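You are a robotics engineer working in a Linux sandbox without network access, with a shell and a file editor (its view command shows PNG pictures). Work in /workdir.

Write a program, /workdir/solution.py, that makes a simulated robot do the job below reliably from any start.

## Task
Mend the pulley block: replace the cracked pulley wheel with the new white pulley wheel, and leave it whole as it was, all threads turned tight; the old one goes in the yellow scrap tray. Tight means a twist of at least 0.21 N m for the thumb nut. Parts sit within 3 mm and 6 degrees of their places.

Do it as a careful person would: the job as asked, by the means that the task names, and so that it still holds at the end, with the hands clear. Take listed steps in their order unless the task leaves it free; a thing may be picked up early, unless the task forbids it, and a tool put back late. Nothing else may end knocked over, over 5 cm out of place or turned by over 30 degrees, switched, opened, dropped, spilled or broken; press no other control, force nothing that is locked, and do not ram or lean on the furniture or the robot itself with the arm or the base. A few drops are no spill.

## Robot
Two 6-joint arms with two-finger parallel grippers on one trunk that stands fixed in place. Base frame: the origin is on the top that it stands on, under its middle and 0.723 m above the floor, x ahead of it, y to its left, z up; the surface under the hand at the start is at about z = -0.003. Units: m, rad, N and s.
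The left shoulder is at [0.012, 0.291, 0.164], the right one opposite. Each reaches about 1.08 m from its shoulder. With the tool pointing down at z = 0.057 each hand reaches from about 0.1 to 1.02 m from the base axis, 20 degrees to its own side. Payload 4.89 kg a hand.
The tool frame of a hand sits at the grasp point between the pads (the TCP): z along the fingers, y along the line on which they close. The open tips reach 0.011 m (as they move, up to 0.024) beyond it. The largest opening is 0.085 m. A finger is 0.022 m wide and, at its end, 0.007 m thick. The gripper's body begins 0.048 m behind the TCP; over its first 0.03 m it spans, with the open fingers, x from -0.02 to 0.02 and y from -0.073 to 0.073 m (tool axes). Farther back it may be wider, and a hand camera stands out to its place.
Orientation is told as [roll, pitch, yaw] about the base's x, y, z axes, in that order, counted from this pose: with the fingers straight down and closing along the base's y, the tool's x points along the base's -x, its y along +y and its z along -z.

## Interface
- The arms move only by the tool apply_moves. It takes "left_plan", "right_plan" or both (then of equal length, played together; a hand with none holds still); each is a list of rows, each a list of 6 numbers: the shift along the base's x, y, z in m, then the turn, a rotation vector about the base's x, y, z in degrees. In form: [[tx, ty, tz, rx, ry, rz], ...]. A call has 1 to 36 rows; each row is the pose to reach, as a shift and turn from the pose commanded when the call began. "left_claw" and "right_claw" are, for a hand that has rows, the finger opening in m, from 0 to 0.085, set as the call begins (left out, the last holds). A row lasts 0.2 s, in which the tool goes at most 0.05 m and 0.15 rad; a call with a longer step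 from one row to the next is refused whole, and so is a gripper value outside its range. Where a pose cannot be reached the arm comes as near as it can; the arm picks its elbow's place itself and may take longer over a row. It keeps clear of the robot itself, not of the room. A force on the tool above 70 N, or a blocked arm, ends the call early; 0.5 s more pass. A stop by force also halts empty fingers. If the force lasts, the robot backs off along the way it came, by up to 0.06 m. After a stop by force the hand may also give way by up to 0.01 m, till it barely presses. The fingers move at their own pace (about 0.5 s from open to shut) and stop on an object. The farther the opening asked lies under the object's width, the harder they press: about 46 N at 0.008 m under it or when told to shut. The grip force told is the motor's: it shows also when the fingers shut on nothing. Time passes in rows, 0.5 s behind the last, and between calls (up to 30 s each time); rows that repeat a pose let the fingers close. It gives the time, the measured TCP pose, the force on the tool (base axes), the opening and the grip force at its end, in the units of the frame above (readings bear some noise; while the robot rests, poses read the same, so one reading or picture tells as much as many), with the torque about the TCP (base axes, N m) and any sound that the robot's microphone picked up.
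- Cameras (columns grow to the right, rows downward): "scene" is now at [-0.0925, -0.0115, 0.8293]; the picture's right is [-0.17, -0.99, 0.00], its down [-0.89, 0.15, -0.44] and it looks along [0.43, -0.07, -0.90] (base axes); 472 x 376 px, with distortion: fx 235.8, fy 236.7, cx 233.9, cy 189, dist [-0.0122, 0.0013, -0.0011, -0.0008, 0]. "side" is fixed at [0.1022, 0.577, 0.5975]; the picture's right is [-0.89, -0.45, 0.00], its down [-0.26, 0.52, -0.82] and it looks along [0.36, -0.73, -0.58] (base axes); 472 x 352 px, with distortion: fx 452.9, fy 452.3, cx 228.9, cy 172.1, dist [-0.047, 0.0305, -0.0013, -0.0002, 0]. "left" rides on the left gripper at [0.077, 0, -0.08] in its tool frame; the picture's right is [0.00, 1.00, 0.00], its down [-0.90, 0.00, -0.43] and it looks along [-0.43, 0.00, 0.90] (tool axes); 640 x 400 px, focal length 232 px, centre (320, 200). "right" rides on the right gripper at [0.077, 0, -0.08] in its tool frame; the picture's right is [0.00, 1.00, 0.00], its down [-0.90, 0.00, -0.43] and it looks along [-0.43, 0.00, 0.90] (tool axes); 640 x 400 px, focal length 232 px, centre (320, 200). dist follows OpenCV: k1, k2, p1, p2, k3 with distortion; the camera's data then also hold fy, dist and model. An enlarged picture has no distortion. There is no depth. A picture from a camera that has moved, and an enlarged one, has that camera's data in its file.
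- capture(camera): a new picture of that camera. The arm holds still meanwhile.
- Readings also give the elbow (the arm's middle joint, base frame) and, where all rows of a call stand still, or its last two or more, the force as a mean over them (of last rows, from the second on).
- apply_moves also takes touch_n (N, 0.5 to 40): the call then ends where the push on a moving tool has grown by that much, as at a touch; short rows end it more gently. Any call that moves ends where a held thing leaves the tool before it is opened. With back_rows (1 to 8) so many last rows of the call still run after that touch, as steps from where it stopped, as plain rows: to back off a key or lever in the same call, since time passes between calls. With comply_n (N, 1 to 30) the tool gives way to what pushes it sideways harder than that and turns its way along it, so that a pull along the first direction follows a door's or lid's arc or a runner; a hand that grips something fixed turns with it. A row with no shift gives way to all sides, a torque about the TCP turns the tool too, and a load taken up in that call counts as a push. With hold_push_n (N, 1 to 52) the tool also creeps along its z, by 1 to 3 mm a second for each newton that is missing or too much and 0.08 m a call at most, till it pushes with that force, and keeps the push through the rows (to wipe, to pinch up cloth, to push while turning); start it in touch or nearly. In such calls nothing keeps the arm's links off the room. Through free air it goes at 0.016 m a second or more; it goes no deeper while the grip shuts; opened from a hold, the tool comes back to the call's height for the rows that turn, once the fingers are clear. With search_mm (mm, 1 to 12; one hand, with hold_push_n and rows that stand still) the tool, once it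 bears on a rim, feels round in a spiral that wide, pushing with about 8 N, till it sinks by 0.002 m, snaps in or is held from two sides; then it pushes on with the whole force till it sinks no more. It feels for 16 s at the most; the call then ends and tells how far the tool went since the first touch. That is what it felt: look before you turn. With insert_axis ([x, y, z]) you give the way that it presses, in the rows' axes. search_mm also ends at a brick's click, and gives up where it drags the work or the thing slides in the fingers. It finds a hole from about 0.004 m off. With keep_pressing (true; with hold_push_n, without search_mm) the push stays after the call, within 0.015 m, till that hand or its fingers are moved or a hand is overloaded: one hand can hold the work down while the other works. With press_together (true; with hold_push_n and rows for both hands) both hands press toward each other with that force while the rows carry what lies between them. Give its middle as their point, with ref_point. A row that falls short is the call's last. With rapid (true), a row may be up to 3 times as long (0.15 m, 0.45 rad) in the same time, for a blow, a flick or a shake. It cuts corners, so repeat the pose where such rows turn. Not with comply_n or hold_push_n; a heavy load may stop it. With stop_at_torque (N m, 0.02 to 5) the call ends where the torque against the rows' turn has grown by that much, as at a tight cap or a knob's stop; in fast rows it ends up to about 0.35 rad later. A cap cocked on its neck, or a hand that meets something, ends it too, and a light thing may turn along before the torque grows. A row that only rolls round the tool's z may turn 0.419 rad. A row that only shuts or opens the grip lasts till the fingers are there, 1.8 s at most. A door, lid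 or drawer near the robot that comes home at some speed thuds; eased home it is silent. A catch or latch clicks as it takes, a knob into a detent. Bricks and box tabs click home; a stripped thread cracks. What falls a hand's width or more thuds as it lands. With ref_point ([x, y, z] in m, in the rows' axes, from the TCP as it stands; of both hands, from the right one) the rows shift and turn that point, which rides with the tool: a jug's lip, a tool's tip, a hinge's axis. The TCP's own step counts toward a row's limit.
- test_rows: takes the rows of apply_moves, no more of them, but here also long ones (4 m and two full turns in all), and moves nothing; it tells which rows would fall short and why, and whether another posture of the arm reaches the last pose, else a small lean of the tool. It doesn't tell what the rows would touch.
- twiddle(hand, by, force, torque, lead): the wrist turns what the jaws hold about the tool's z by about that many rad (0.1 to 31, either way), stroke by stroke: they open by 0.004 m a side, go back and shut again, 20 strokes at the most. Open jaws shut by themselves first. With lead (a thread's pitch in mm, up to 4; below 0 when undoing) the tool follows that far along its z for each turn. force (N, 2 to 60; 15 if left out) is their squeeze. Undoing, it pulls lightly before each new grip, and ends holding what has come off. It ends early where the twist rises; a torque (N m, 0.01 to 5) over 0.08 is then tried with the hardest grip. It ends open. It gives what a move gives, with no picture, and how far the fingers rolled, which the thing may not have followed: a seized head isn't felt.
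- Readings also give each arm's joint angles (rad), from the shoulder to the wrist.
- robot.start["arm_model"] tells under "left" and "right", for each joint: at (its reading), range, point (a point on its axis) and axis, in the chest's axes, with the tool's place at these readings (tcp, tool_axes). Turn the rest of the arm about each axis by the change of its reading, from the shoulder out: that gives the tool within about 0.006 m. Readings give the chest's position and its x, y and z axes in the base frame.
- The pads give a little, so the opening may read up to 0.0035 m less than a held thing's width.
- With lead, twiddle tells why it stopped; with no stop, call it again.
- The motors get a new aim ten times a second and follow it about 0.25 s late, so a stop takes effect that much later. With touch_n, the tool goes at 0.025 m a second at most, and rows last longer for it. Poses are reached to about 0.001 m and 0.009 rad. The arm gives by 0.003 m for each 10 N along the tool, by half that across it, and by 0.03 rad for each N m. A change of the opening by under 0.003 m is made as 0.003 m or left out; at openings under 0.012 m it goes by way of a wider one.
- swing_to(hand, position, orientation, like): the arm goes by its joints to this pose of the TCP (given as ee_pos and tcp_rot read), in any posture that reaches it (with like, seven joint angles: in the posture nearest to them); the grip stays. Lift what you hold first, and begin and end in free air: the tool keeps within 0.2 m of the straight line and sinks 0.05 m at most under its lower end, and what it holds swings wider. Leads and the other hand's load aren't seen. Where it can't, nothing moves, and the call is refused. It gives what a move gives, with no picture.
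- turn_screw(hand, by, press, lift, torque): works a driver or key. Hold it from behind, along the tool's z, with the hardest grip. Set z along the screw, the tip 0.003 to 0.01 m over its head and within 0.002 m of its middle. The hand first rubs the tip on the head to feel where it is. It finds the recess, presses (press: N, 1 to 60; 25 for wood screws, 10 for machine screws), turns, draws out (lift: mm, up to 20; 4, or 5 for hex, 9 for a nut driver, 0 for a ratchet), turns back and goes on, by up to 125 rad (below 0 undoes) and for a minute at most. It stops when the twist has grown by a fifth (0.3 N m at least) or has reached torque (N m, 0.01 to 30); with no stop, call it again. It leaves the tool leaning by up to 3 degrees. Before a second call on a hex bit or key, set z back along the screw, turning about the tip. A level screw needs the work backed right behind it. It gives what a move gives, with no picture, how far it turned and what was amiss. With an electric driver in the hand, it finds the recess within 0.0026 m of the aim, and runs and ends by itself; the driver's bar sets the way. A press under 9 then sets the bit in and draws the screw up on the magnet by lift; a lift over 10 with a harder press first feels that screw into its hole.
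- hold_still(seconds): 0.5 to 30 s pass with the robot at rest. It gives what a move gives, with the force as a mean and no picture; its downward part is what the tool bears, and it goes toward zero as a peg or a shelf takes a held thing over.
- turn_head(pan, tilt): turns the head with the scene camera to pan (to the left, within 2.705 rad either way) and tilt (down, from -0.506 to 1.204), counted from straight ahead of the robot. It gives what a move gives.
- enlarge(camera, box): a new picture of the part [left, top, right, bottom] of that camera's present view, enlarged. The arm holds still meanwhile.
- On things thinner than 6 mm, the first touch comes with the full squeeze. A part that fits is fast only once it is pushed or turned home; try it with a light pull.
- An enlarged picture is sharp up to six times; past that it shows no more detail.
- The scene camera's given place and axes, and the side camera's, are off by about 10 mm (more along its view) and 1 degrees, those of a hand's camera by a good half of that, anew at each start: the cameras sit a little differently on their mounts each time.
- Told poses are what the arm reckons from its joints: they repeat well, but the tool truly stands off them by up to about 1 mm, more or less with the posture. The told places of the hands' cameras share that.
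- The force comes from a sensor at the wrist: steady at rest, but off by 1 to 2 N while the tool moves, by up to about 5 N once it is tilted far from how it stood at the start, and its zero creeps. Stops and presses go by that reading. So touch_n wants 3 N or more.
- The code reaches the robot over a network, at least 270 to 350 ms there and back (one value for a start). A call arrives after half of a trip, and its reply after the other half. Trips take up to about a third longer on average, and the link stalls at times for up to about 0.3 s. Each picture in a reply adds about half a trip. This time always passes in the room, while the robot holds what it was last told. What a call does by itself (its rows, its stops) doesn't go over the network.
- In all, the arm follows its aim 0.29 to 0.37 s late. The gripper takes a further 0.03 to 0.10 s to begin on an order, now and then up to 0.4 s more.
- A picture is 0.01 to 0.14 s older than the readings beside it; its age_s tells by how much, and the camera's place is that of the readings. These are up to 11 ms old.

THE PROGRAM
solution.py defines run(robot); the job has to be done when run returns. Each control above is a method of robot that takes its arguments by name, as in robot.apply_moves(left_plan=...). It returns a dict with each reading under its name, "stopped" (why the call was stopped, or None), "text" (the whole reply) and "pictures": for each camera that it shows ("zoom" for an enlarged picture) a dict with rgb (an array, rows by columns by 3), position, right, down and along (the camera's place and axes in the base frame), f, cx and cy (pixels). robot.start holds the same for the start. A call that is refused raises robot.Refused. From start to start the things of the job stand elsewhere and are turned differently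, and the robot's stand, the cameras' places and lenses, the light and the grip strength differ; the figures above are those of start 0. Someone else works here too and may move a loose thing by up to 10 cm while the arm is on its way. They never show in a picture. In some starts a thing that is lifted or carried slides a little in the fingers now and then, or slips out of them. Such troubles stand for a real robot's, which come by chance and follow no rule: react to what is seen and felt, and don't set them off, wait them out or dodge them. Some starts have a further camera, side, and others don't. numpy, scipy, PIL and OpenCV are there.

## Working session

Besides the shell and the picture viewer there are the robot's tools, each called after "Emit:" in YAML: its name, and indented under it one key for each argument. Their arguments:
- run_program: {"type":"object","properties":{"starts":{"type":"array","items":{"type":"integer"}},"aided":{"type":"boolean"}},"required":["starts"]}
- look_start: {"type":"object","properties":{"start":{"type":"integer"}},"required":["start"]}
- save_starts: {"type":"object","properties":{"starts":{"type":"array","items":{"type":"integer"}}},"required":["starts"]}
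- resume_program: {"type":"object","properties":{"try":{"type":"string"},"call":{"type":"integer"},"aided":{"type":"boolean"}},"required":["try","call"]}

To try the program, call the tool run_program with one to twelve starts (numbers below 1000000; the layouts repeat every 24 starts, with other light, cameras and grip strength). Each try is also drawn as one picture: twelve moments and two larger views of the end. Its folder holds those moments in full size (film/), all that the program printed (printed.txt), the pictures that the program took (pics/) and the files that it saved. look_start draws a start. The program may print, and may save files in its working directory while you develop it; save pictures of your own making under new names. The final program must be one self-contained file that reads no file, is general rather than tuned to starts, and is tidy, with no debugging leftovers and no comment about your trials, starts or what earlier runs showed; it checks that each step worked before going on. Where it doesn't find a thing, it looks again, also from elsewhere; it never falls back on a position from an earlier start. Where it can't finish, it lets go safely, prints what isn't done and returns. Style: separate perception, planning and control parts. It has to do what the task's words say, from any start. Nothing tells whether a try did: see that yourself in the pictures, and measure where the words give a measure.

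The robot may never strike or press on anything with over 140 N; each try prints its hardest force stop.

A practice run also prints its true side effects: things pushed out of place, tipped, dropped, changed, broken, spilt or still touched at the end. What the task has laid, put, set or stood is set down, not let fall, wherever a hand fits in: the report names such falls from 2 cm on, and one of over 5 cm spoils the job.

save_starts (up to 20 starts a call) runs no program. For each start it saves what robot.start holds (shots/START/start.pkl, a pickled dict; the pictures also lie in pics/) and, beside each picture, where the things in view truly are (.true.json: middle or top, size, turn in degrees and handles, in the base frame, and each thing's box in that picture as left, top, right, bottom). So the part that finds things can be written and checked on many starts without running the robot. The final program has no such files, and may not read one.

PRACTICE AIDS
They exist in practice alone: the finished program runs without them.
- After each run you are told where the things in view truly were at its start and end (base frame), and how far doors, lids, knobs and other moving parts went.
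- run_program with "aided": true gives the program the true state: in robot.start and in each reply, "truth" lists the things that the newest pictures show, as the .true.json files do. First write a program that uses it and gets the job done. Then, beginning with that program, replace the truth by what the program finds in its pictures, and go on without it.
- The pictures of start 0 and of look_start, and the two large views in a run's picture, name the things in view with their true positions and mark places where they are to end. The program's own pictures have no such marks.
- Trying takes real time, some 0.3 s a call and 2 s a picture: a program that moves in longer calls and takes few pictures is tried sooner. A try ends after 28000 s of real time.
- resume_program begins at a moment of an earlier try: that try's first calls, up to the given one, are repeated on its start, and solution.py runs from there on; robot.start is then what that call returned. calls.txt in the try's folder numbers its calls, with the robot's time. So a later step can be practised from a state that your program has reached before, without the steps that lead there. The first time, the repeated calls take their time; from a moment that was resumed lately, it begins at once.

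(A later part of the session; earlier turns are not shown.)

```bash
cd /workdir && cat src/f_job.py
```

```text
# ======================================================================================
# The job
# ======================================================================================

class Bench:
    """What the robot knows of the work place, and the looking that keeps it up to date."""

    def __init__(self, robot):
        self.robot = robot
        self.arm, self.idle_arm = Arm(robot, "left"), IdleArm(robot, "right")
        self.camera = HandCamera(robot, self.arm)
        self.block = None
        self.parts = []
        self.held, self.in_hand = None, None

    def add(self, name, kind, seat=None):
        part = Part(name, kind, seat)
        if part.seat:
            part.pose = self.block @ part.seat
        self.parts.append(part)
        return part

    def others(self, part):
        return [(other.kind, other.pose) for other in self.parts
                if other.pose and other not in (part, self.held)]

    def obstacles(self, part):
        return fixtures(self.block) + self.others(part)

    # ---- getting about

    def hover(self, hand):
        return hand.at_height(max(hand.p[2] + 0.04, self.block.p[2] + HOVER))

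    def travel(self, target):
        """Go to a pose over the work, with the fingers wide open if they are empty."""
        try:
            self.arm.move(target, claw=None if self.held else OPEN)
        finally:
            if self.held:
                self.check_grip()

    def go_over(self, hands):
        """Hover over the first of these hand poses that is in reach, and return that one."""
        for retry in (False, True):
            if retry and hands:
                self.make_room()
            for hand in hands:
                hover = self.hover(hand)
                if self.arm.reaches(hover, hover.p[2] - hand.p[2]):
                    self.travel(hover)
                    return hand
        raise Setback("the hand has no room at a place it has to reach")

    def make_room(self):
        """Send the idle arm to its other place, with the working hand out of its way."""
        self.travel(self.block @ Pose((-STUD_AT, 0.04, HOVER)))
        self.idle_arm.change_place()

    # ---- finding the block and calibrating on it

    def set_up(self):
        for arm, side in ((self.idle_arm, 1), (self.arm, -1)):
            aside = Pose(np.array(IdleArm.WAY_UP[0]) * (1, side, 1))
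            arm.move(arm.pose.at_height(aside.p[2]))
            arm.move(aside, claw=OPEN)
        for rough in self._rough_sightings():
            if rough and self._calibrate(rough):
                self._feel_height()
                return
        raise GiveUp("the pulley block was not found")

    def _rough_sightings(self):
        for view in head_views(self.robot):
            yield find_block(view, Pose((0.4, 0, 0)), (0.35, 0.45))
        for pose in sweep_poses():
            if self.arm.reaches(pose):
                self.travel(pose)
                yield find_block(self.camera.wide(), pose.at_height(0), (0.3, 0.3))

    def _calibrate(self, block):
        """Look at the block from all round and calibrate on it.  Tells whether that worked."""
        self.camera.correction, self.camera.balance = Pose(), 1.0
        overhead = block.at_height(self.arm.pose.p[2])
        if not self.arm.reaches(overhead):
            return False
        self.travel(overhead)
        board = (block @ Pose((0, BOARD_AT, 0)))(level_grid(0.17, 0.14, cell=0.01))
        view = self.camera.wide()
        self.camera.balance = white_balance(view.colours(board)[view.sees(board)], "wood")
        views, sightings = [], []
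        for pose in calibration_poses(block):
            self.travel(pose)
            view = self.camera.wide()
            seen = find_block(view, block, (0.15, 0.1))
            if seen:
                views.append(view)
                sightings.append(seen)
            elif not views:
                break
        if len(views) >= 5:
            self.camera.correction, block, disagreement = calibrate(views, sightings)
            if disagreement < 0.001:
                self.block = block
                return True
        self.travel(overhead)
        return False

    def _feel_height(self):
        """Touch the cover until two touches agree, and correct all heights by that."""
        opening, offsets = 0.012, []
        for side in (1, -1, 1, -1):
            spot = self.block @ Pose((side * 0.027, 0, NUT_SEAT + tip_reach(opening)))
            spot = spot.raised(offsets[-1] if offsets else 0.0)
            if not offsets:
                self.arm.move(self.hover(spot), claw=opening)
            self.arm.move(spot.raised(0.006 if offsets else 0.018), 0.05)
            if not self.arm.feel(spot.raised(-0.02), 0.006, 3.0):
                raise GiveUp("the cover is not where the camera shows it")
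            offsets.append(self.arm.pose.p[2] - tip_reach(opening) - NUT_SEAT - self.block.p[2])
            self.arm.shift(0.006, 0.05)
            if len(offsets) > 1 and abs(offsets[-1] - offsets[-2]) < 0.0015:
                self.block = self.block.raised(np.mean(offsets[-2:]))
                self.camera.raise_by(np.mean(offsets[-2:]))
                self.arm.move(self.hover(self.arm.pose.upright()))
                return
        raise GiveUp("the height of the block could not be felt")

    # ---- looking for things

    def look_at(self, points, level, part=None):
        """A close-up of these points, without the known things that stand above this level."""
        view = self.camera.close_up(points)
        bodies = [pose(corners(kind, 0.001)) for kind, pose in self.others(part)
                  if pose.p[2] > level - 0.003] + pins(self.block, level)
        if self.held:
            bodies.append((view.hand @ self.in_hand)(corners(self.held.kind, 0.002)))
        for body in bodies:
            view.hide(body)
        return view

    def sighting(self, part, guess):
        """Look closely at a place where a part may rest, and return the best fit there."""
        view = self.look_at(guess(corners(part.kind, 0.015)),
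                            guess(corners(part.kind))[:, 2].max(), part)
        for kind, pose in self.others(part):
            if kind is part.kind:
                view.hide(pose(corners(kind, 0.001)))
        found = find_resting(view, part.kind, guess)
        if found.pose and not can_rest(part.kind, found.pose, self.obstacles(part), self.block):
            return found._replace(score=0.0)
        return found

    def inspect(self, part):
        """Look for a part where it is thought to rest.  Tells whether it is there."""
        found = self.sighting(part, part.pose)
        if found.score > SOUND:
            part.pose = found.pose
        return found.score > SOUND

    def search(self, part):
        """Look for a part all over the board and around it."""
        best = Fit(None, SOUND, 0.0)
        for found in self._survey(part):
            best = found if found.score > best.score else best
            if best.score > CLEAR:
                break
        if not best.pose:
            raise GiveUp(f"the {part.name} was not found")
        part.pose = best.pose

    def _survey(self, part):
        for ground, size in search_areas(self.block):
            for pose in filter(self.arm.reaches, survey_poses(self.block)):
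                self.travel(pose)
                view = self.camera.wide()
                view.hide_all_but(ground(rectangle(size)))
                for guess in all_candidates(view, part.kind, ground, 0.55 * np.array(size[:2])):
                    found = self.sighting(part, guess)
                    if found.share > 0.55:
                        yield found

    def approach(self, part, plan):
        """Hover over a part, wherever it is by now.  Returns the hand pose chosen from plan()."""
        for _ in range(4):
            chosen = self.go_over(plan() or overhead_poses(part.pose, self.block))
            if not self.inspect(part):
                self.search(part)
                continue
            for hand in plan():
                if apart(hand, chosen) < 0.008 and np.linalg.norm(turn_between(hand, chosen)) < 0.1:
                    return hand
        raise Setback(f"the hand found no way to the {part.name}")

    def locate_block(self):
        """Find the plate anew, as it has some play in its stops."""
        for aside in (0.05, -0.04, 0.08):
            self.travel(self.block @ Pose((0, aside, HOVER)))
            view = self.look_at(self.block(rectangle(PLATE_SIZE) * 1.1),
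                                self.block.p[2] + PLATE_SIZE[2])
            found = fit(view, plate_edges, self.block, SLIDE + TURN)
            if found.score > SOUND:
                self.block = found.pose
                return
        raise Setback("the pulley block is not in its stops")

    def still_holds(self):
        return bool(self.held) and abs(
            self.arm.opening - grip_width(self.held.kind, self.in_hand)) < 0.005

    def check_grip(self):
        """Make sure that the part is still between the fingers."""
        if not self.still_holds():
            lost, self.held = self.held, None
            raise Setback(f"the {lost.name} is not in the fingers")

    def measure_grip(self):
        """See how the held part sits in the fingers by now."""
        self.check_grip()
        kind = self.held.kind
        pose = self.arm.pose @ self.in_hand
        view = self.camera.close_up(pose(corners(kind, 0.008)))
        for pin in pins(self.block, pose.p[2] + kind.size[2]):
            view.hide(pin)
        self.in_hand = find_held(view, kind, self.in_hand)

    def check_true_grip(self):
        """Make sure that the held part sits well enough to be fitted."""
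        self.measure_grip()
        if not is_true_grip(self.held.kind, self.in_hand):
            raise Setback(f"the {self.held.name} sits askew in the fingers")

    def is_seated(self, part):
        seat = self.block @ part.seat
        return (self.inspect(part) and np.linalg.norm(part.pose.p - seat.p) < 0.003
                and part.pose.tilt < LEVEL)


class Repair:
    """The handling of single parts, and the order in which the block is mended."""

    ATTEMPTS = 10

    def __init__(self, robot):
        self.bench = Bench(robot)
        self.arm = self.bench.arm
        self.tray = None
        self.to_do = ["find the parts", "take the block apart", "scrap the cracked wheel",
                      "fit the wheels", "fit the cover", "tighten the thumb nuts",
                      "check the scrap tray"]

    def run(self):
        bench = self.bench
        bench.set_up()
        nuts = [bench.add(f"{side} thumb nut", NUT, (x, 0, NUT_SEAT))
                for side, x in (("left", -STUD_AT), ("right", STUD_AT))]
        cover = bench.add("cover", COVER, COVER_SEAT * UP)
        new, self.tray = bench.add("new wheel", WHITE_WHEEL), bench.add("scrap tray", TRAY)
        bench.search(self.tray)
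        bench.search(new)
        self.to_do.pop(0)

        for part in nuts + [cover]:
            self.transfer(part, self.park)
        cracked, sound = self.uncover_cracked_wheel()
        self.to_do.pop(0)

        self.transfer(cracked, self.scrap)
        self.to_do.pop(0)

        new.seat = cracked.seat
        for parts in ([new] + sound, [cover], nuts):
            for part in parts:
                self.transfer(part, self.mount)
            self.to_do.pop(0)

        for part in (self.tray, cracked):
            bench.search(part)
        if not self.is_scrapped(cracked):
            self.transfer(cracked, self.scrap)
        self.to_do.pop(0)

    def uncover_cracked_wheel(self):
        """Park a sound wheel that lies on the cracked one.  Returns that and what was parked."""
        bench, parked = self.bench, []
        for seat in (UPPER_SEAT, LOWER_SEAT):
            wheel = bench.add("wheel", BLUE_WHEEL, seat * UP)
            if self.identify(wheel) is BROWN_WHEEL:
                wheel.name = "cracked wheel"
                return wheel, parked
            self.transfer(wheel, self.park)
            parked.append(wheel)
        raise GiveUp("no cracked wheel was found")

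    def identify(self, wheel):
        """Find out which kind the topmost wheel on the axle is."""
        for turn in (0, np.pi / 2, -np.pi / 2):
            self.bench.travel(self.bench.block.raised(HOVER).turned(turn))
            for wheel.kind in (BLUE_WHEEL, BROWN_WHEEL):
                if self.bench.inspect(wheel):
                    return wheel.kind
        raise GiveUp("a wheel on the axle was not recognised")

    def transfer(self, part, put):
        """Take a part and put it somewhere, starting afresh after each setback."""
        for attempt in range(1, self.ATTEMPTS + 1):
            try:
                if self.bench.held and put != self.park:
                    self.park(part)
                if not self.bench.held:
                    self.take(part)
                put(part)
                return
            except Setback as setback:
                if attempt == self.ATTEMPTS:
                    raise
                print(f"Trying again: {setback}.")
                self.back_off()

    # ---- taking

    def take(self, part):
        bench, arm, kind = self.bench, self.arm, part.kind
        hand = bench.approach(part, lambda: grip_poses(part, bench.obstacles(part), bench.block))
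        in_hand = hand.inverse() @ part.pose
        arm.move(Pose(np.r_[hand.p[:2], arm.pose.p[2]], hand.R), claw=approach_opening(kind))
        if arm.feel(hand) and arm.pose.p[2] > hand.p[2] + 0.004:
            part.failed_grips.append(hand)
            raise Setback(f"the fingers met something on their way to the {part.name}")
        expected = part.pose
        if not bench.inspect(part) or apart(part.pose, expected) > 0.004:
            raise Setback(f"the {part.name} has moved")
        arm.move(Pose(np.r_[(hand.p + part.pose.p - expected.p)[:2], arm.pose.p[2]], hand.R), 0.02)

        empty_load = arm.load
        on_stud = min(apart(part.pose, seat) for seat in nut_seats(bench.block)) < 0.004
        if kind is NUT and on_stud and part.pose.tilt < 3 * LEVEL:
            self.thread().undo()
        arm.grip(max(grip_width(kind, in_hand) - 0.012, 0.0))
        bench.held = part
        bench.in_hand = in_hand @ Pose().turned(-in_hand.yaw) if kind.is_round else in_hand
        bench.check_grip()
        self.lift(empty_load)
        if bench.idle_arm.is_raised:
            bench.make_room()

    def lift(self, empty_load):
        """Draw the held part up, slowly as long as it may be on a stud or the axle."""
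        bench, arm = self.bench, self.arm
        start = arm.pose
        underside = (start @ bench.in_hand).p[2] - bench.block.p[2]
        on_block = apart(start, bench.block) < STUD_AT + 0.005
        arm.shift(max(pin_top(bench.held.kind) - underside, 0) + 0.003 if on_block else 0.01, 0.02)
        bench.check_grip()
        if arm.load - empty_load > 4.0:
            arm.feel(start, 0.01, 10.0)
            name = bench.held.name
            self.let_go()
            raise Setback(f"the {name} is caught on something")
        self.rise()

    def thread(self):
        return Thread(self.arm, self.bench.block.p[2] + NUT_SEAT + grip_height(NUT))

    # ---- putting down

    def park(self, part):
        """Stand the held part on a bare spot of the board."""
        bench, taken = self.bench, []
        bench.measure_grip()
        for _ in range(4):
            hand = bench.go_over(parking_poses(part.kind, bench.in_hand,
                                               bench.obstacles(part) + taken, bench.block))
            spot = hand @ bench.in_hand
            around = level_grid(part.kind.size[0] / 2 + 0.005, part.kind.size[1] / 2 + 0.015)
            around = ground_under(part.kind, spot)(around.reshape(-1, 3))
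            view = bench.look_at(around, bench.block.p[2] + 0.01)
            if is_bare(view, around):
                break
            taken.append((part.kind, spot))
        self.set_down(part, spot)

    def scrap(self, part):
        """Stand the held part in the scrap tray."""
        bench = self.bench
        bench.check_true_grip()
        hand = bench.approach(self.tray, lambda: tray_poses(
            self.tray, part.kind, bench.in_hand, bench.obstacles(part), bench.block))
        self.set_down(part, hand @ bench.in_hand)
        if not self.is_scrapped(part):
            raise Setback(f"the {part.name} is not in the tray")

    def is_scrapped(self, part):
        inside = -outline_distance(TRAY, self.tray.pose.inverse()(part.pose.p))
        return inside > WHEEL_RADIUS - 0.003

    def set_down(self, part, spot):
        """Lower the held part onto this spot until it bears, let go, and see that it stays."""
        bench, arm = self.bench, self.arm
        bench.measure_grip()
        hand = spot @ bench.in_hand.inverse()
        touched = arm.feel(hand.raised(0.01)) or arm.feel(hand.raised(-0.006), 0.008)
        bench.measure_grip()
        if not touched or (arm.pose @ bench.in_hand).p[2] > spot.p[2] + 0.005:
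            raise Setback(f"the {part.name} found no footing")
        self.let_go()
        if not bench.inspect(part):
            bench.search(part)
        if part.pose.tilt > LEVEL:
            raise Setback(f"the {part.name} does not lie flat")

    def mount(self, part):
        """Put the held part on its studs or its axle, and screw it tight if it is a nut."""
        bench, arm = self.bench, self.arm
        bench.check_true_grip()
        bench.locate_block()
        seat = bench.block @ part.seat
        rest = seat.raised(THREAD_LENGTH if part.kind is NUT else 0.0)
        entry = seat.at_height(bench.block.p[2] + pin_top(part.kind))
        bench.travel((seat @ bench.in_hand.inverse()).at_height(bench.block.p[2] + HOVER))
        for gap in (0.012, 0.003):
            bench.check_true_grip()
            if arm.feel(entry.raised(gap) @ bench.in_hand.inverse(), 0.0125):
                break
        if not self.slide_home(rest):
            arm.feel_for_hole()
            if not self.slide_home(rest):
                raise Setback(f"the {part.name} did not go on")
        if part.kind is NUT:
            bench.held, part.pose = None, rest
            self.thread().run_down()
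            part.pose = seat
            print(f"The {part.name} is tightened to {self.thread().tighten():.2f} N m.")
        self.let_go()
        part.pose = seat
        if not bench.is_seated(part):
            raise Setback(f"the {part.name} is not on its seat")

    def slide_home(self, rest):
        """Lower the held part until it bears.  Tells whether it has got down to rest."""
        bench, arm = self.bench, self.arm
        drop = (arm.pose @ bench.in_hand).p[2] - rest.p[2]
        touched = arm.feel(arm.pose.raised(-drop - 0.006), 0.0125, 5.0)
        bench.measure_grip()
        return touched and (arm.pose @ bench.in_hand).p[2] < rest.p[2] + 0.003

    # ---- getting clear

    def let_go(self):
        """Open the fingers a little, rise, and open them fully for a clear view."""
        bench, arm = self.bench, self.arm
        if bench.held:
            bench.held.pose = ground_under(bench.held.kind, arm.pose @ bench.in_hand)
            bench.held = None
        arm.grip(min(arm.opening + 0.012, OPEN))
        self.rise()
        arm.grip(OPEN)

    def rise(self):
        self.arm.shift(max(self.bench.block.p[2] + HOVER - self.arm.pose.p[2], 0.0), 0.08)

    def back_off(self):
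        """Get up into free air, with the part if the fingers still have it."""
        bench, arm = self.bench, self.arm
        arm.shift(0.0, 0.1)
        if bench.still_holds():
            self.rise()
        else:
            bench.held = None
            self.let_go()

    def withdraw(self):
        """Put down what the hand still holds, and take the hand well clear."""
        bench = self.bench
        if bench.block:
            self.back_off()
            if bench.held:
                self.park(bench.held)
            self.arm.shift(0.12, 0.2)


def run(robot):
    repair = Repair(robot)
    try:
        repair.run()
        print("The pulley block is mended.")
    except (Setback, GiveUp, robot.Refused) as reason:
        print(f"Stopped, because {reason}. Not done: {', '.join(repair.to_do)}.")
    try:
        repair.withdraw()
    except (Setback, GiveUp, robot.Refused) as reason:
        print(f"The hand could not be taken clear, because {reason}.")
```

```bash
cd /workdir && cat src/z_dev.py src/z_fault.py dv.py t8.py; for r in 015_start23 015_start14 015_start20 015_start0; do echo == $r; grep -n "SETBACK\|FAULT" runs/$r/log.txt | cut -c1-150; done
```

```text
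# ---- dev only
import pickle, re, traceback, time as _time
_log = open("log.txt", "w", buffering=1)
_state = dict(n=0, pic=0, truth=None, t=0)
def _mm(x): return " ".join(f"{v*1000:.1f}" for v in x)
def _p(P): return "None" if P is None else f"({_mm(P.p)} y{np.degrees(P.yaw):.1f} t{np.degrees(P.tilt):.1f})"
def _say(*a): print(f"[{_state['n']} {_state['t']:.0f}s]", *a, file=_log)
class _Proxy:
    def __init__(s, robot): s._r = robot; s.start = robot.start; s.Refused = robot.Refused
    def __getattr__(s, name):
        def call(**kw):
            _state["n"] += 1
            try: r = getattr(s._r, name)(**kw)
            except s.Refused as e: _say("REFUSED", name, e); raise
            _state["t"] = r.get("time_s", _state["t"])
            if name in ("capture", "enlarge"):
                pic = dict(list(r["pictures"].values())[0]); _state["truth"] = r.get("truth")
                pic["rgb"] = cv2.imencode(".png", pic["rgb"])[1]
                pickle.dump((pic, _state.get("move"), r.get("truth")), open(f"v{_state['n']:04d}.pkl", "wb"))
            elif name == "test_rows":
                if "fall short" in r["text"]: _say("  test", r["text"][:160].replace("\n", " "))
            elif "left_ee_pos" in r:
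                _state["move"] = {k: v for k, v in r.items() if k.startswith("left")}
                extra = [l[:130] for l in r["text"].split("\n") if not l.startswith(("left_", "right_", "chest", "head", "time_s")) and "joints allow" not in l]
                plan = kw.get("left_plan") or kw.get("right_plan") or [[0] * 6]
                opts = {k: v for k, v in kw.items() if not k.endswith("plan")}
                _say("  mv", "R" if "right_plan" in kw else "", len(plan), _mm(plan[-1][:3]), np.round(plan[-1][3:], 1).tolist(), opts, "->", _mm(r["left_ee_pos"]), r["left_tcp_rot"], "F", r["left_force"], "Mz", r["left_moment"][2], "w", r["left_grip_width"], r["left_grasp_force"], extra or "")
            return r
        return call
def _wrap(owner, name, show):
    f = getattr(owner, name) if not isinstance(owner, dict) else owner[name]
    def g(*a, **k):
        if show is None: _say("STEP", name, *[x.name for x in a if isinstance(x, Part)])
        try: r = f(*a, **k)
        except (Setback, GiveUp) as e:
            if show is None: _say("SETBACK in", name, e)
            raise
        if show: _say(name, show(a, r))
        return r
    if isinstance(owner, dict): owner[name] = g
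    else: setattr(owner, name, g)
def _err(pose, size):
    if not _state["truth"] or pose is None: return ""
    c = pose((0, 0, size / 2)); t = min((t for t in _state["truth"] if "centre" in t), key=lambda t: np.linalg.norm(t["centre"] - c))
    return f"err {_mm(c - t['centre'])} {t['name']} tilt {t.get('tilt')}"
_G = globals()
_wrap(_G, "best_fit", lambda a, r: f"{a[1].hue} {a[1].size[0]} n{len(a[2])} f{len(a[3])} {_p(r.pose)} s{r.score:.2f} v{r.share:.2f} {_err(r.pose, a[1].size[2])}")
_wrap(_G, "find_held", lambda a, r: _p(r))
_wrap(_G, "is_bare", lambda a, r: r)
_wrap(_G, "find_block", lambda a, r: _p(r))
_wrap(_G, "calibrate", lambda a, r: f"{_mm(r[0].p)} {_p(r[1])} gap {r[2]*1000:.2f}")
_wrap(Bench, "locate_block", lambda a, r: _p(a[0].block) + _err(a[0].block, 0.005))
def _dump(a, r):
    b = a[0]; pickle.dump((b.camera.correction.p, b.camera.correction.R, b.block.p, b.block.R, b.camera.balance), open("cal.pkl", "wb")); return _p(b.block)
_wrap(Bench, "set_up", _dump)
_wrap(Thread, "tighten", lambda a, r: r)
for _n in ("take", "park", "scrap", "mount", "back_off", "withdraw"): _wrap(Repair, _n, None)
for _n in ("search", "make_room"): _wrap(Bench, _n, None)
_wrap(Arm, "feel_for_hole", None)
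_run = run
def run(robot):
    t = _time.time()
    try: _run(_Proxy(robot))
    except Exception: print(traceback.format_exc()[-900:]); _say(traceback.format_exc())
    print("sim", _state["t"], "real", round(_time.time() - t))

# ---- dev only: lets parts fall on purpose, to test the recovery
import os, random
_F = dict(bench=None, plan=None, claw=0.085, done=set(), rng=None)
_init = Bench.__init__
def _init2(s, robot):
    _init(s, robot); _F["bench"] = s
    _F["rng"] = random.Random(int(abs(robot.start["left_ee_pos"][0] * 1e4) + robot.start["pictures"]["scene"]["rgb"].sum()))
Bench.__init__ = _init2
_transfer = Repair.transfer
def _transfer2(s, part, put):
    rng = _F["rng"]
    _F["plan"] = [2, rng.random()] if rng.random() < 0.4 else None
    return _transfer(s, part, put)
Repair.transfer = _transfer2
_get = _Proxy.__getattr__
def _get2(s, name):
    call = _get(s, name)
    if name != "apply_moves": return call
    def faulty(**kw):
        _F["claw"] = kw.get("left_claw", _F["claw"]); b, plan = _F["bench"], _F["plan"]
        if not (plan and b.held and set(kw) == {"left_plan"}): return call(**kw)
        plan[0] -= 1
        if plan[0] >= 0: return call(**kw)
        _F["plan"] = None
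        rows = np.array(kw["left_plan"]); k = int(plan[1] * (len(rows) - 2))
        rng = _F["rng"]
        to = b.block((rng.uniform(-0.09, 0.09), rng.uniform(0.0, 0.035), HOVER))
        b.arm.move(Pose(to, b.arm.pose.R).turned(rng.uniform(-0.5, 0.5)))
        call(left_plan=[[0, 0, 0, 0, 0, 0]] * 2, left_claw=b.arm.opening + 0.006)
        r = call(left_plan=[[0] * 6], left_claw=_F["claw"])
        c = _get(s, "capture")(camera="left"); key = b.held.name.split()[-1]
        _say("FAULT", b.held.name, "tcp", _mm(b.block.inverse()(r["left_ee_pos"])), [(t["name"], _mm(b.block.inverse()(t["centre"])), t.get("tilt")) for t in c["truth"] if key in t["name"]])
        r["stopped"] = "the held thing left the tool"
        return r
    return faulty
_Proxy.__getattr__ = _get2
# helpers for dev-run pickles
import glob,numpy as np,time,sys,os,pickle
exec(''.join(open(f'/workdir/src/{n}.py').read() for n in ('a_head','b_fit','c_find','d_plan')))
def mm(x): return np.round(np.array(x)*1000,1)
def cal(run):
    p,R,bp,bR,bal=pickle.load(open(f'/workdir/runs/{run}/cal.pkl','rb')); return Pose(p,R),Pose(bp,bR),bal
def vw(run,n,raw=False):
    pic,m,tr=pickle.load(open(f'/workdir/runs/{run}/v{n:04d}.pkl','rb'))
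    pic['rgb']=cv2.imdecode(pic['rgb'],1)
    corr,block,bal=(None,None,1.0) if raw else cal(run)
    v=View(pic,corr,bal); v.truth=tr; v.raw=pic['rgb']; v.m=m
    if m:
        v.hand=Pose(m['left_ee_pos'],Rotation.from_euler('xyz',m['left_tcp_rot']).as_matrix())
        for b in finger_bodies(m['left_grip_width']): v.hide(v.hand(b))
    return v
def draw(v,items,gain=1.3):
    im=np.clip(v.raw*gain,0,255).astype(np.uint8)
    im=cv2.resize(im,None,fx=2,fy=2,interpolation=cv2.INTER_CUBIC)
    cs,_=cv2.findContours(cv2.resize((v.usable<0.5).astype(np.uint8),None,fx=2,fy=2),cv2.RETR_LIST,cv2.CHAIN_APPROX_SIMPLE); cv2.drawContours(im,cs,-1,(255,0,255),2)
    for k,(model,pose) in enumerate(items):
        for e in model(pose.inverse()(v.pose.p)):
            for u in v.project(pose(e.points)):
                if abs(u).max()<3000: cv2.circle(im,tuple(np.round((u*2+0.5)*16).astype(int).tolist()),32,[(0,255,0),(255,0,0),(0,0,255)][k%3],-1,cv2.LINE_AA,4)
    return im
def save(im,name): cv2.imwrite(f'/workdir/pics/{name}.png',im[...,::-1])
def show(v,kind,f):
    if f.pose is None: return 'none'
    c=f.pose((0,0,kind.size[2]/2)); t=min((t for t in v.truth if 'centre' in t),key=lambda t:np.linalg.norm(t['centre']-c))
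    return f"s{f.score:.2f} v{f.share:.2f} tilt {np.degrees(f.pose.tilt):.0f} err {mm(c-t['centre'])} {t['name']} {t.get('tilt')}"
from dv import *
run='014_start20'; _,block,_=cal(run)
for n,g in ((352,(.329,-.075)),(361,(.329,-.075)),(380,(.427,.039)),(387,(.427,.039)),(390,(.427,.039))):
    v=vw(run,n); v.hide(Pose.level((0.433,-0.022,block.p[2]))(corners(NUT,.001))); f=find_resting(v,NUT,Pose.level((*g,block.p[2]))); print(n,show(v,NUT,f), np.round(f.pose.R[:,2],2), hue_share(v,NUT,f.pose))
ih=Pose((0.0026,-0.0003,-0.0123),turn_matrix((0,-np.radians(154.2),0)))
for n in (366,373,376):
    v=vw(run,n); p=find_held(v,NUT,ih); print(n,rate(v,nut_edges,v.hand@ih).score,show(v,NUT,rate(v,nut_edges,v.hand@p)))
== 015_start23
153:[150 300s] FAULT right thumb nut tcp 18.5 23.8 120.0 [('thumb nut', '-0.2 117.6 9.1', 0), ('thumb nut', '21.2 72.3 9.1', 180)]
154:[150 300s] SETBACK in park the right thumb nut is not in the fingers
198:[185 357s] SETBACK in park the right thumb nut does not lie flat
237:[212 402s] SETBACK in park the right thumb nut does not lie flat
286:[252 465s] SETBACK in park the cover is not in the fingers
365:[321 576s] FAULT cracked wheel tcp -51.6 3.1 120.2 [('pulley wheel', '170.1 33.4 10.1', 0), ('pulley wheel', '0.0 188.7 10.1', 0), ('cracked pulle
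366:[321 576s] SETBACK in scrap the cracked wheel is not in the fingers
412:[360 638s] SETBACK in take the new wheel has moved
443:[386 678s] SETBACK in mount the new wheel sits askew in the fingers
473:[410 716s] SETBACK in mount the new wheel is not in the fingers
516:[441 768s] SETBACK in mount the new wheel is not on its seat
563:[472 834s] SETBACK in mount the new wheel is not on its seat
608:[503 900s] SETBACK in mount the new wheel is not on its seat
648:[531 948s] SETBACK in mount the new wheel is not on its seat
662:[541 964s] SETBACK in take the new wheel has moved
676:[551 980s] SETBACK in take the new wheel has moved
716:[579 1030s] SETBACK in mount the new wheel is not on its seat
== 015_start14
89:[91 179s] FAULT left thumb nut tcp 67.1 7.2 120.1 [('thumb nut', '120.0 -58.1 12.3', 90), ('thumb nut', '61.7 -0.4 65.3', 0)]
90:[91 179s] SETBACK in park the left thumb nut is not in the fingers
188:[179 339s] FAULT right thumb nut tcp -68.9 26.6 120.2 [('thumb nut', '1.1 103.3 8.3', 0), ('thumb nut', '-156.6 57.4 8.3', 180)]
189:[179 339s] SETBACK in park the right thumb nut is not in the fingers
264:[247 418s] SETBACK in park the right thumb nut is not in the fingers
356:[311 510s] SETBACK in park the right thumb nut does not lie flat
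464:[402 666s] FAULT cracked wheel tcp -8.5 13.1 120.8 [('pulley wheel', '-118.3 -9.3 9.3', 0), ('pulley wheel', '0.7 177.3 9.3', 0), ('cracked pulley
465:[402 666s] SETBACK in scrap the cracked wheel is not in the fingers
489:[419 692s] SETBACK in take the cracked wheel has moved
513:[436 718s] SETBACK in take the cracked wheel has moved
537:[453 745s] SETBACK in take the cracked wheel has moved
561:[468 770s] SETBACK in scrap the cracked wheel sits askew in the fingers
579:[478 786s] SETBACK in park the cracked wheel found no footing
617:[508 822s] SETBACK in park the cracked wheel does not lie flat
637:[524 848s] SETBACK in scrap the cracked wheel sits askew in the fingers
701:[581 942s] FAULT new wheel tcp -42.9 25.0 119.7 [('pulley wheel', '-3.8 77.3 9.3', 180), ('pulley wheel', '1.7 178.3 9.3', 0), ('cracked pulley wh
702:[581 942s] SETBACK in mount the new wheel is not in the fingers
768:[630 1022s] SETBACK in take the fingers met something on their way to the wheel
779:[639 1039s] SETBACK in take the fingers met something on their way to the wheel
801:[658 1069s] FAULT wheel tcp -84.1 20.6 119.2 [('pulley wheel', '0.4 0.0 14.3', 180), ('pulley wheel', '-78.4 -187.4 15.3', 90), ('cracked pulley w
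802:[658 1069s] SETBACK in mount the wheel is not in the fingers
884:[754 1232s] SETBACK in mount the wheel sits askew in the fingers
902:[764 1248s] SETBACK in park the wheel found no footing
918:[774 1262s] SETBACK in park the wheel found no footing
933:[784 1276s] SETBACK in park the wheel found no footing
948:[794 1290s] SETBACK in park the wheel found no footing
963:[804 1304s] SETBACK in park the wheel found no footing
978:[814 1318s] SETBACK in park the wheel found no footing
994:[824 1333s] SETBACK in park the wheel found no footing
995:[824 1333s] SETBACK in withdraw the wheel found no footing
== 015_start20
176:[172 348s] FAULT cover tcp -69.2 26.8 119.6 [('pulley cover', '-67.0 50.1 9.9', 10)]
177:[172 348s] SETBACK in park the cover is not in the fingers
293:[269 515s] FAULT new wheel tcp 72.1 16.1 119.6 [('pulley wheel', '85.0 65.2 12.9', 172), ('pulley wheel', '23.1 178.4 9.9', 0), ('cracked pulley w
294:[269 515s] SETBACK in mount the new wheel is not in the fingers
388:[343 646s] SETBACK in mount the cover sits askew in the fingers
452:[396 742s] FAULT left thumb nut tcp -55.3 30.6 119.6 [('thumb nut', '-53.6 51.4 12.9', 90), ('thumb nut', '60.1 119.3 8.9', 0)]
453:[396 742s] SETBACK in mount the left thumb nut is not in the fingers
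483:[419 780s] SETBACK in mount the left thumb nut sits askew in the fingers
504:[433 805s] SETBACK in park the left thumb nut does not lie flat
528:[448 834s] SETBACK in mount the left thumb nut sits askew in the fingers
552:[462 860s] SETBACK in park the left thumb nut does not lie flat
568:[472 881s] SETBACK in take the left thumb nut has moved
584:[482 898s] SETBACK in take the left thumb nut has moved
600:[492 916s] SETBACK in take the left thumb nut has moved
618:[505 936s] SETBACK in take the left thumb nut has moved
634:[515 953s] SETBACK in take the left thumb nut has moved
== 015_start0
151:[150 310s] FAULT right thumb nut tcp -6.3 28.7 119.9 [('thumb nut', '0.2 118.2 8.6', 0), ('thumb nut', '20.9 67.1 8.6', 0)]
152:[150 310s] SETBACK in park the right thumb nut is not in the fingers
209:[200 394s] FAULT cover tcp -28.5 9.7 120.0 [('pulley cover', '-12.1 65.3 8.6', 178)]
210:[200 394s] SETBACK in park the cover is not in the fingers
271:[251 479s] FAULT wheel tcp 15.1 24.7 119.6 [('pulley wheel', '30.1 -85.0 9.6', 0), ('pulley wheel', '74.6 204.8 9.6', 180), ('cracked pulley wheel
272:[251 479s] SETBACK in park the wheel is not in the fingers
331:[303 560s] FAULT cracked wheel tcp -81.2 13.1 119.6 [('pulley wheel', '30.1 -85.0 9.6', 0), ('pulley wheel', '24.5 178.1 9.6', 180), ('cracked pul
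332:[303 560s] SETBACK in scrap the cracked wheel is not in the fingers
350:[319 586s] SETBACK in take the fingers met something on their way to the cracked wheel
467:[414 762s] FAULT cover tcp 34.2 10.4 120.4 [('pulley cover', '42.1 7.9 20.6', 55)]
468:[414 762s] SETBACK in mount the cover is not in the fingers
652:[512 893s] SETBACK in take the hand found no way to the cover
669:[528 911s] SETBACK in take the hand found no way to the cover
692:[544 928s] SETBACK in take the hand found no way to the cover
709:[560 945s] SETBACK in take the hand found no way to the cover
730:[576 962s] SETBACK in take the hand found no way to the cover
751:[592 979s] SETBACK in take the hand found no way to the cover
847:[646 1047s] SETBACK in take the hand found no way to the cover
862:[662 1063s] SETBACK in take the hand found no way to the cover
879:[678 1080s] SETBACK in take the hand found no way to the cover
```

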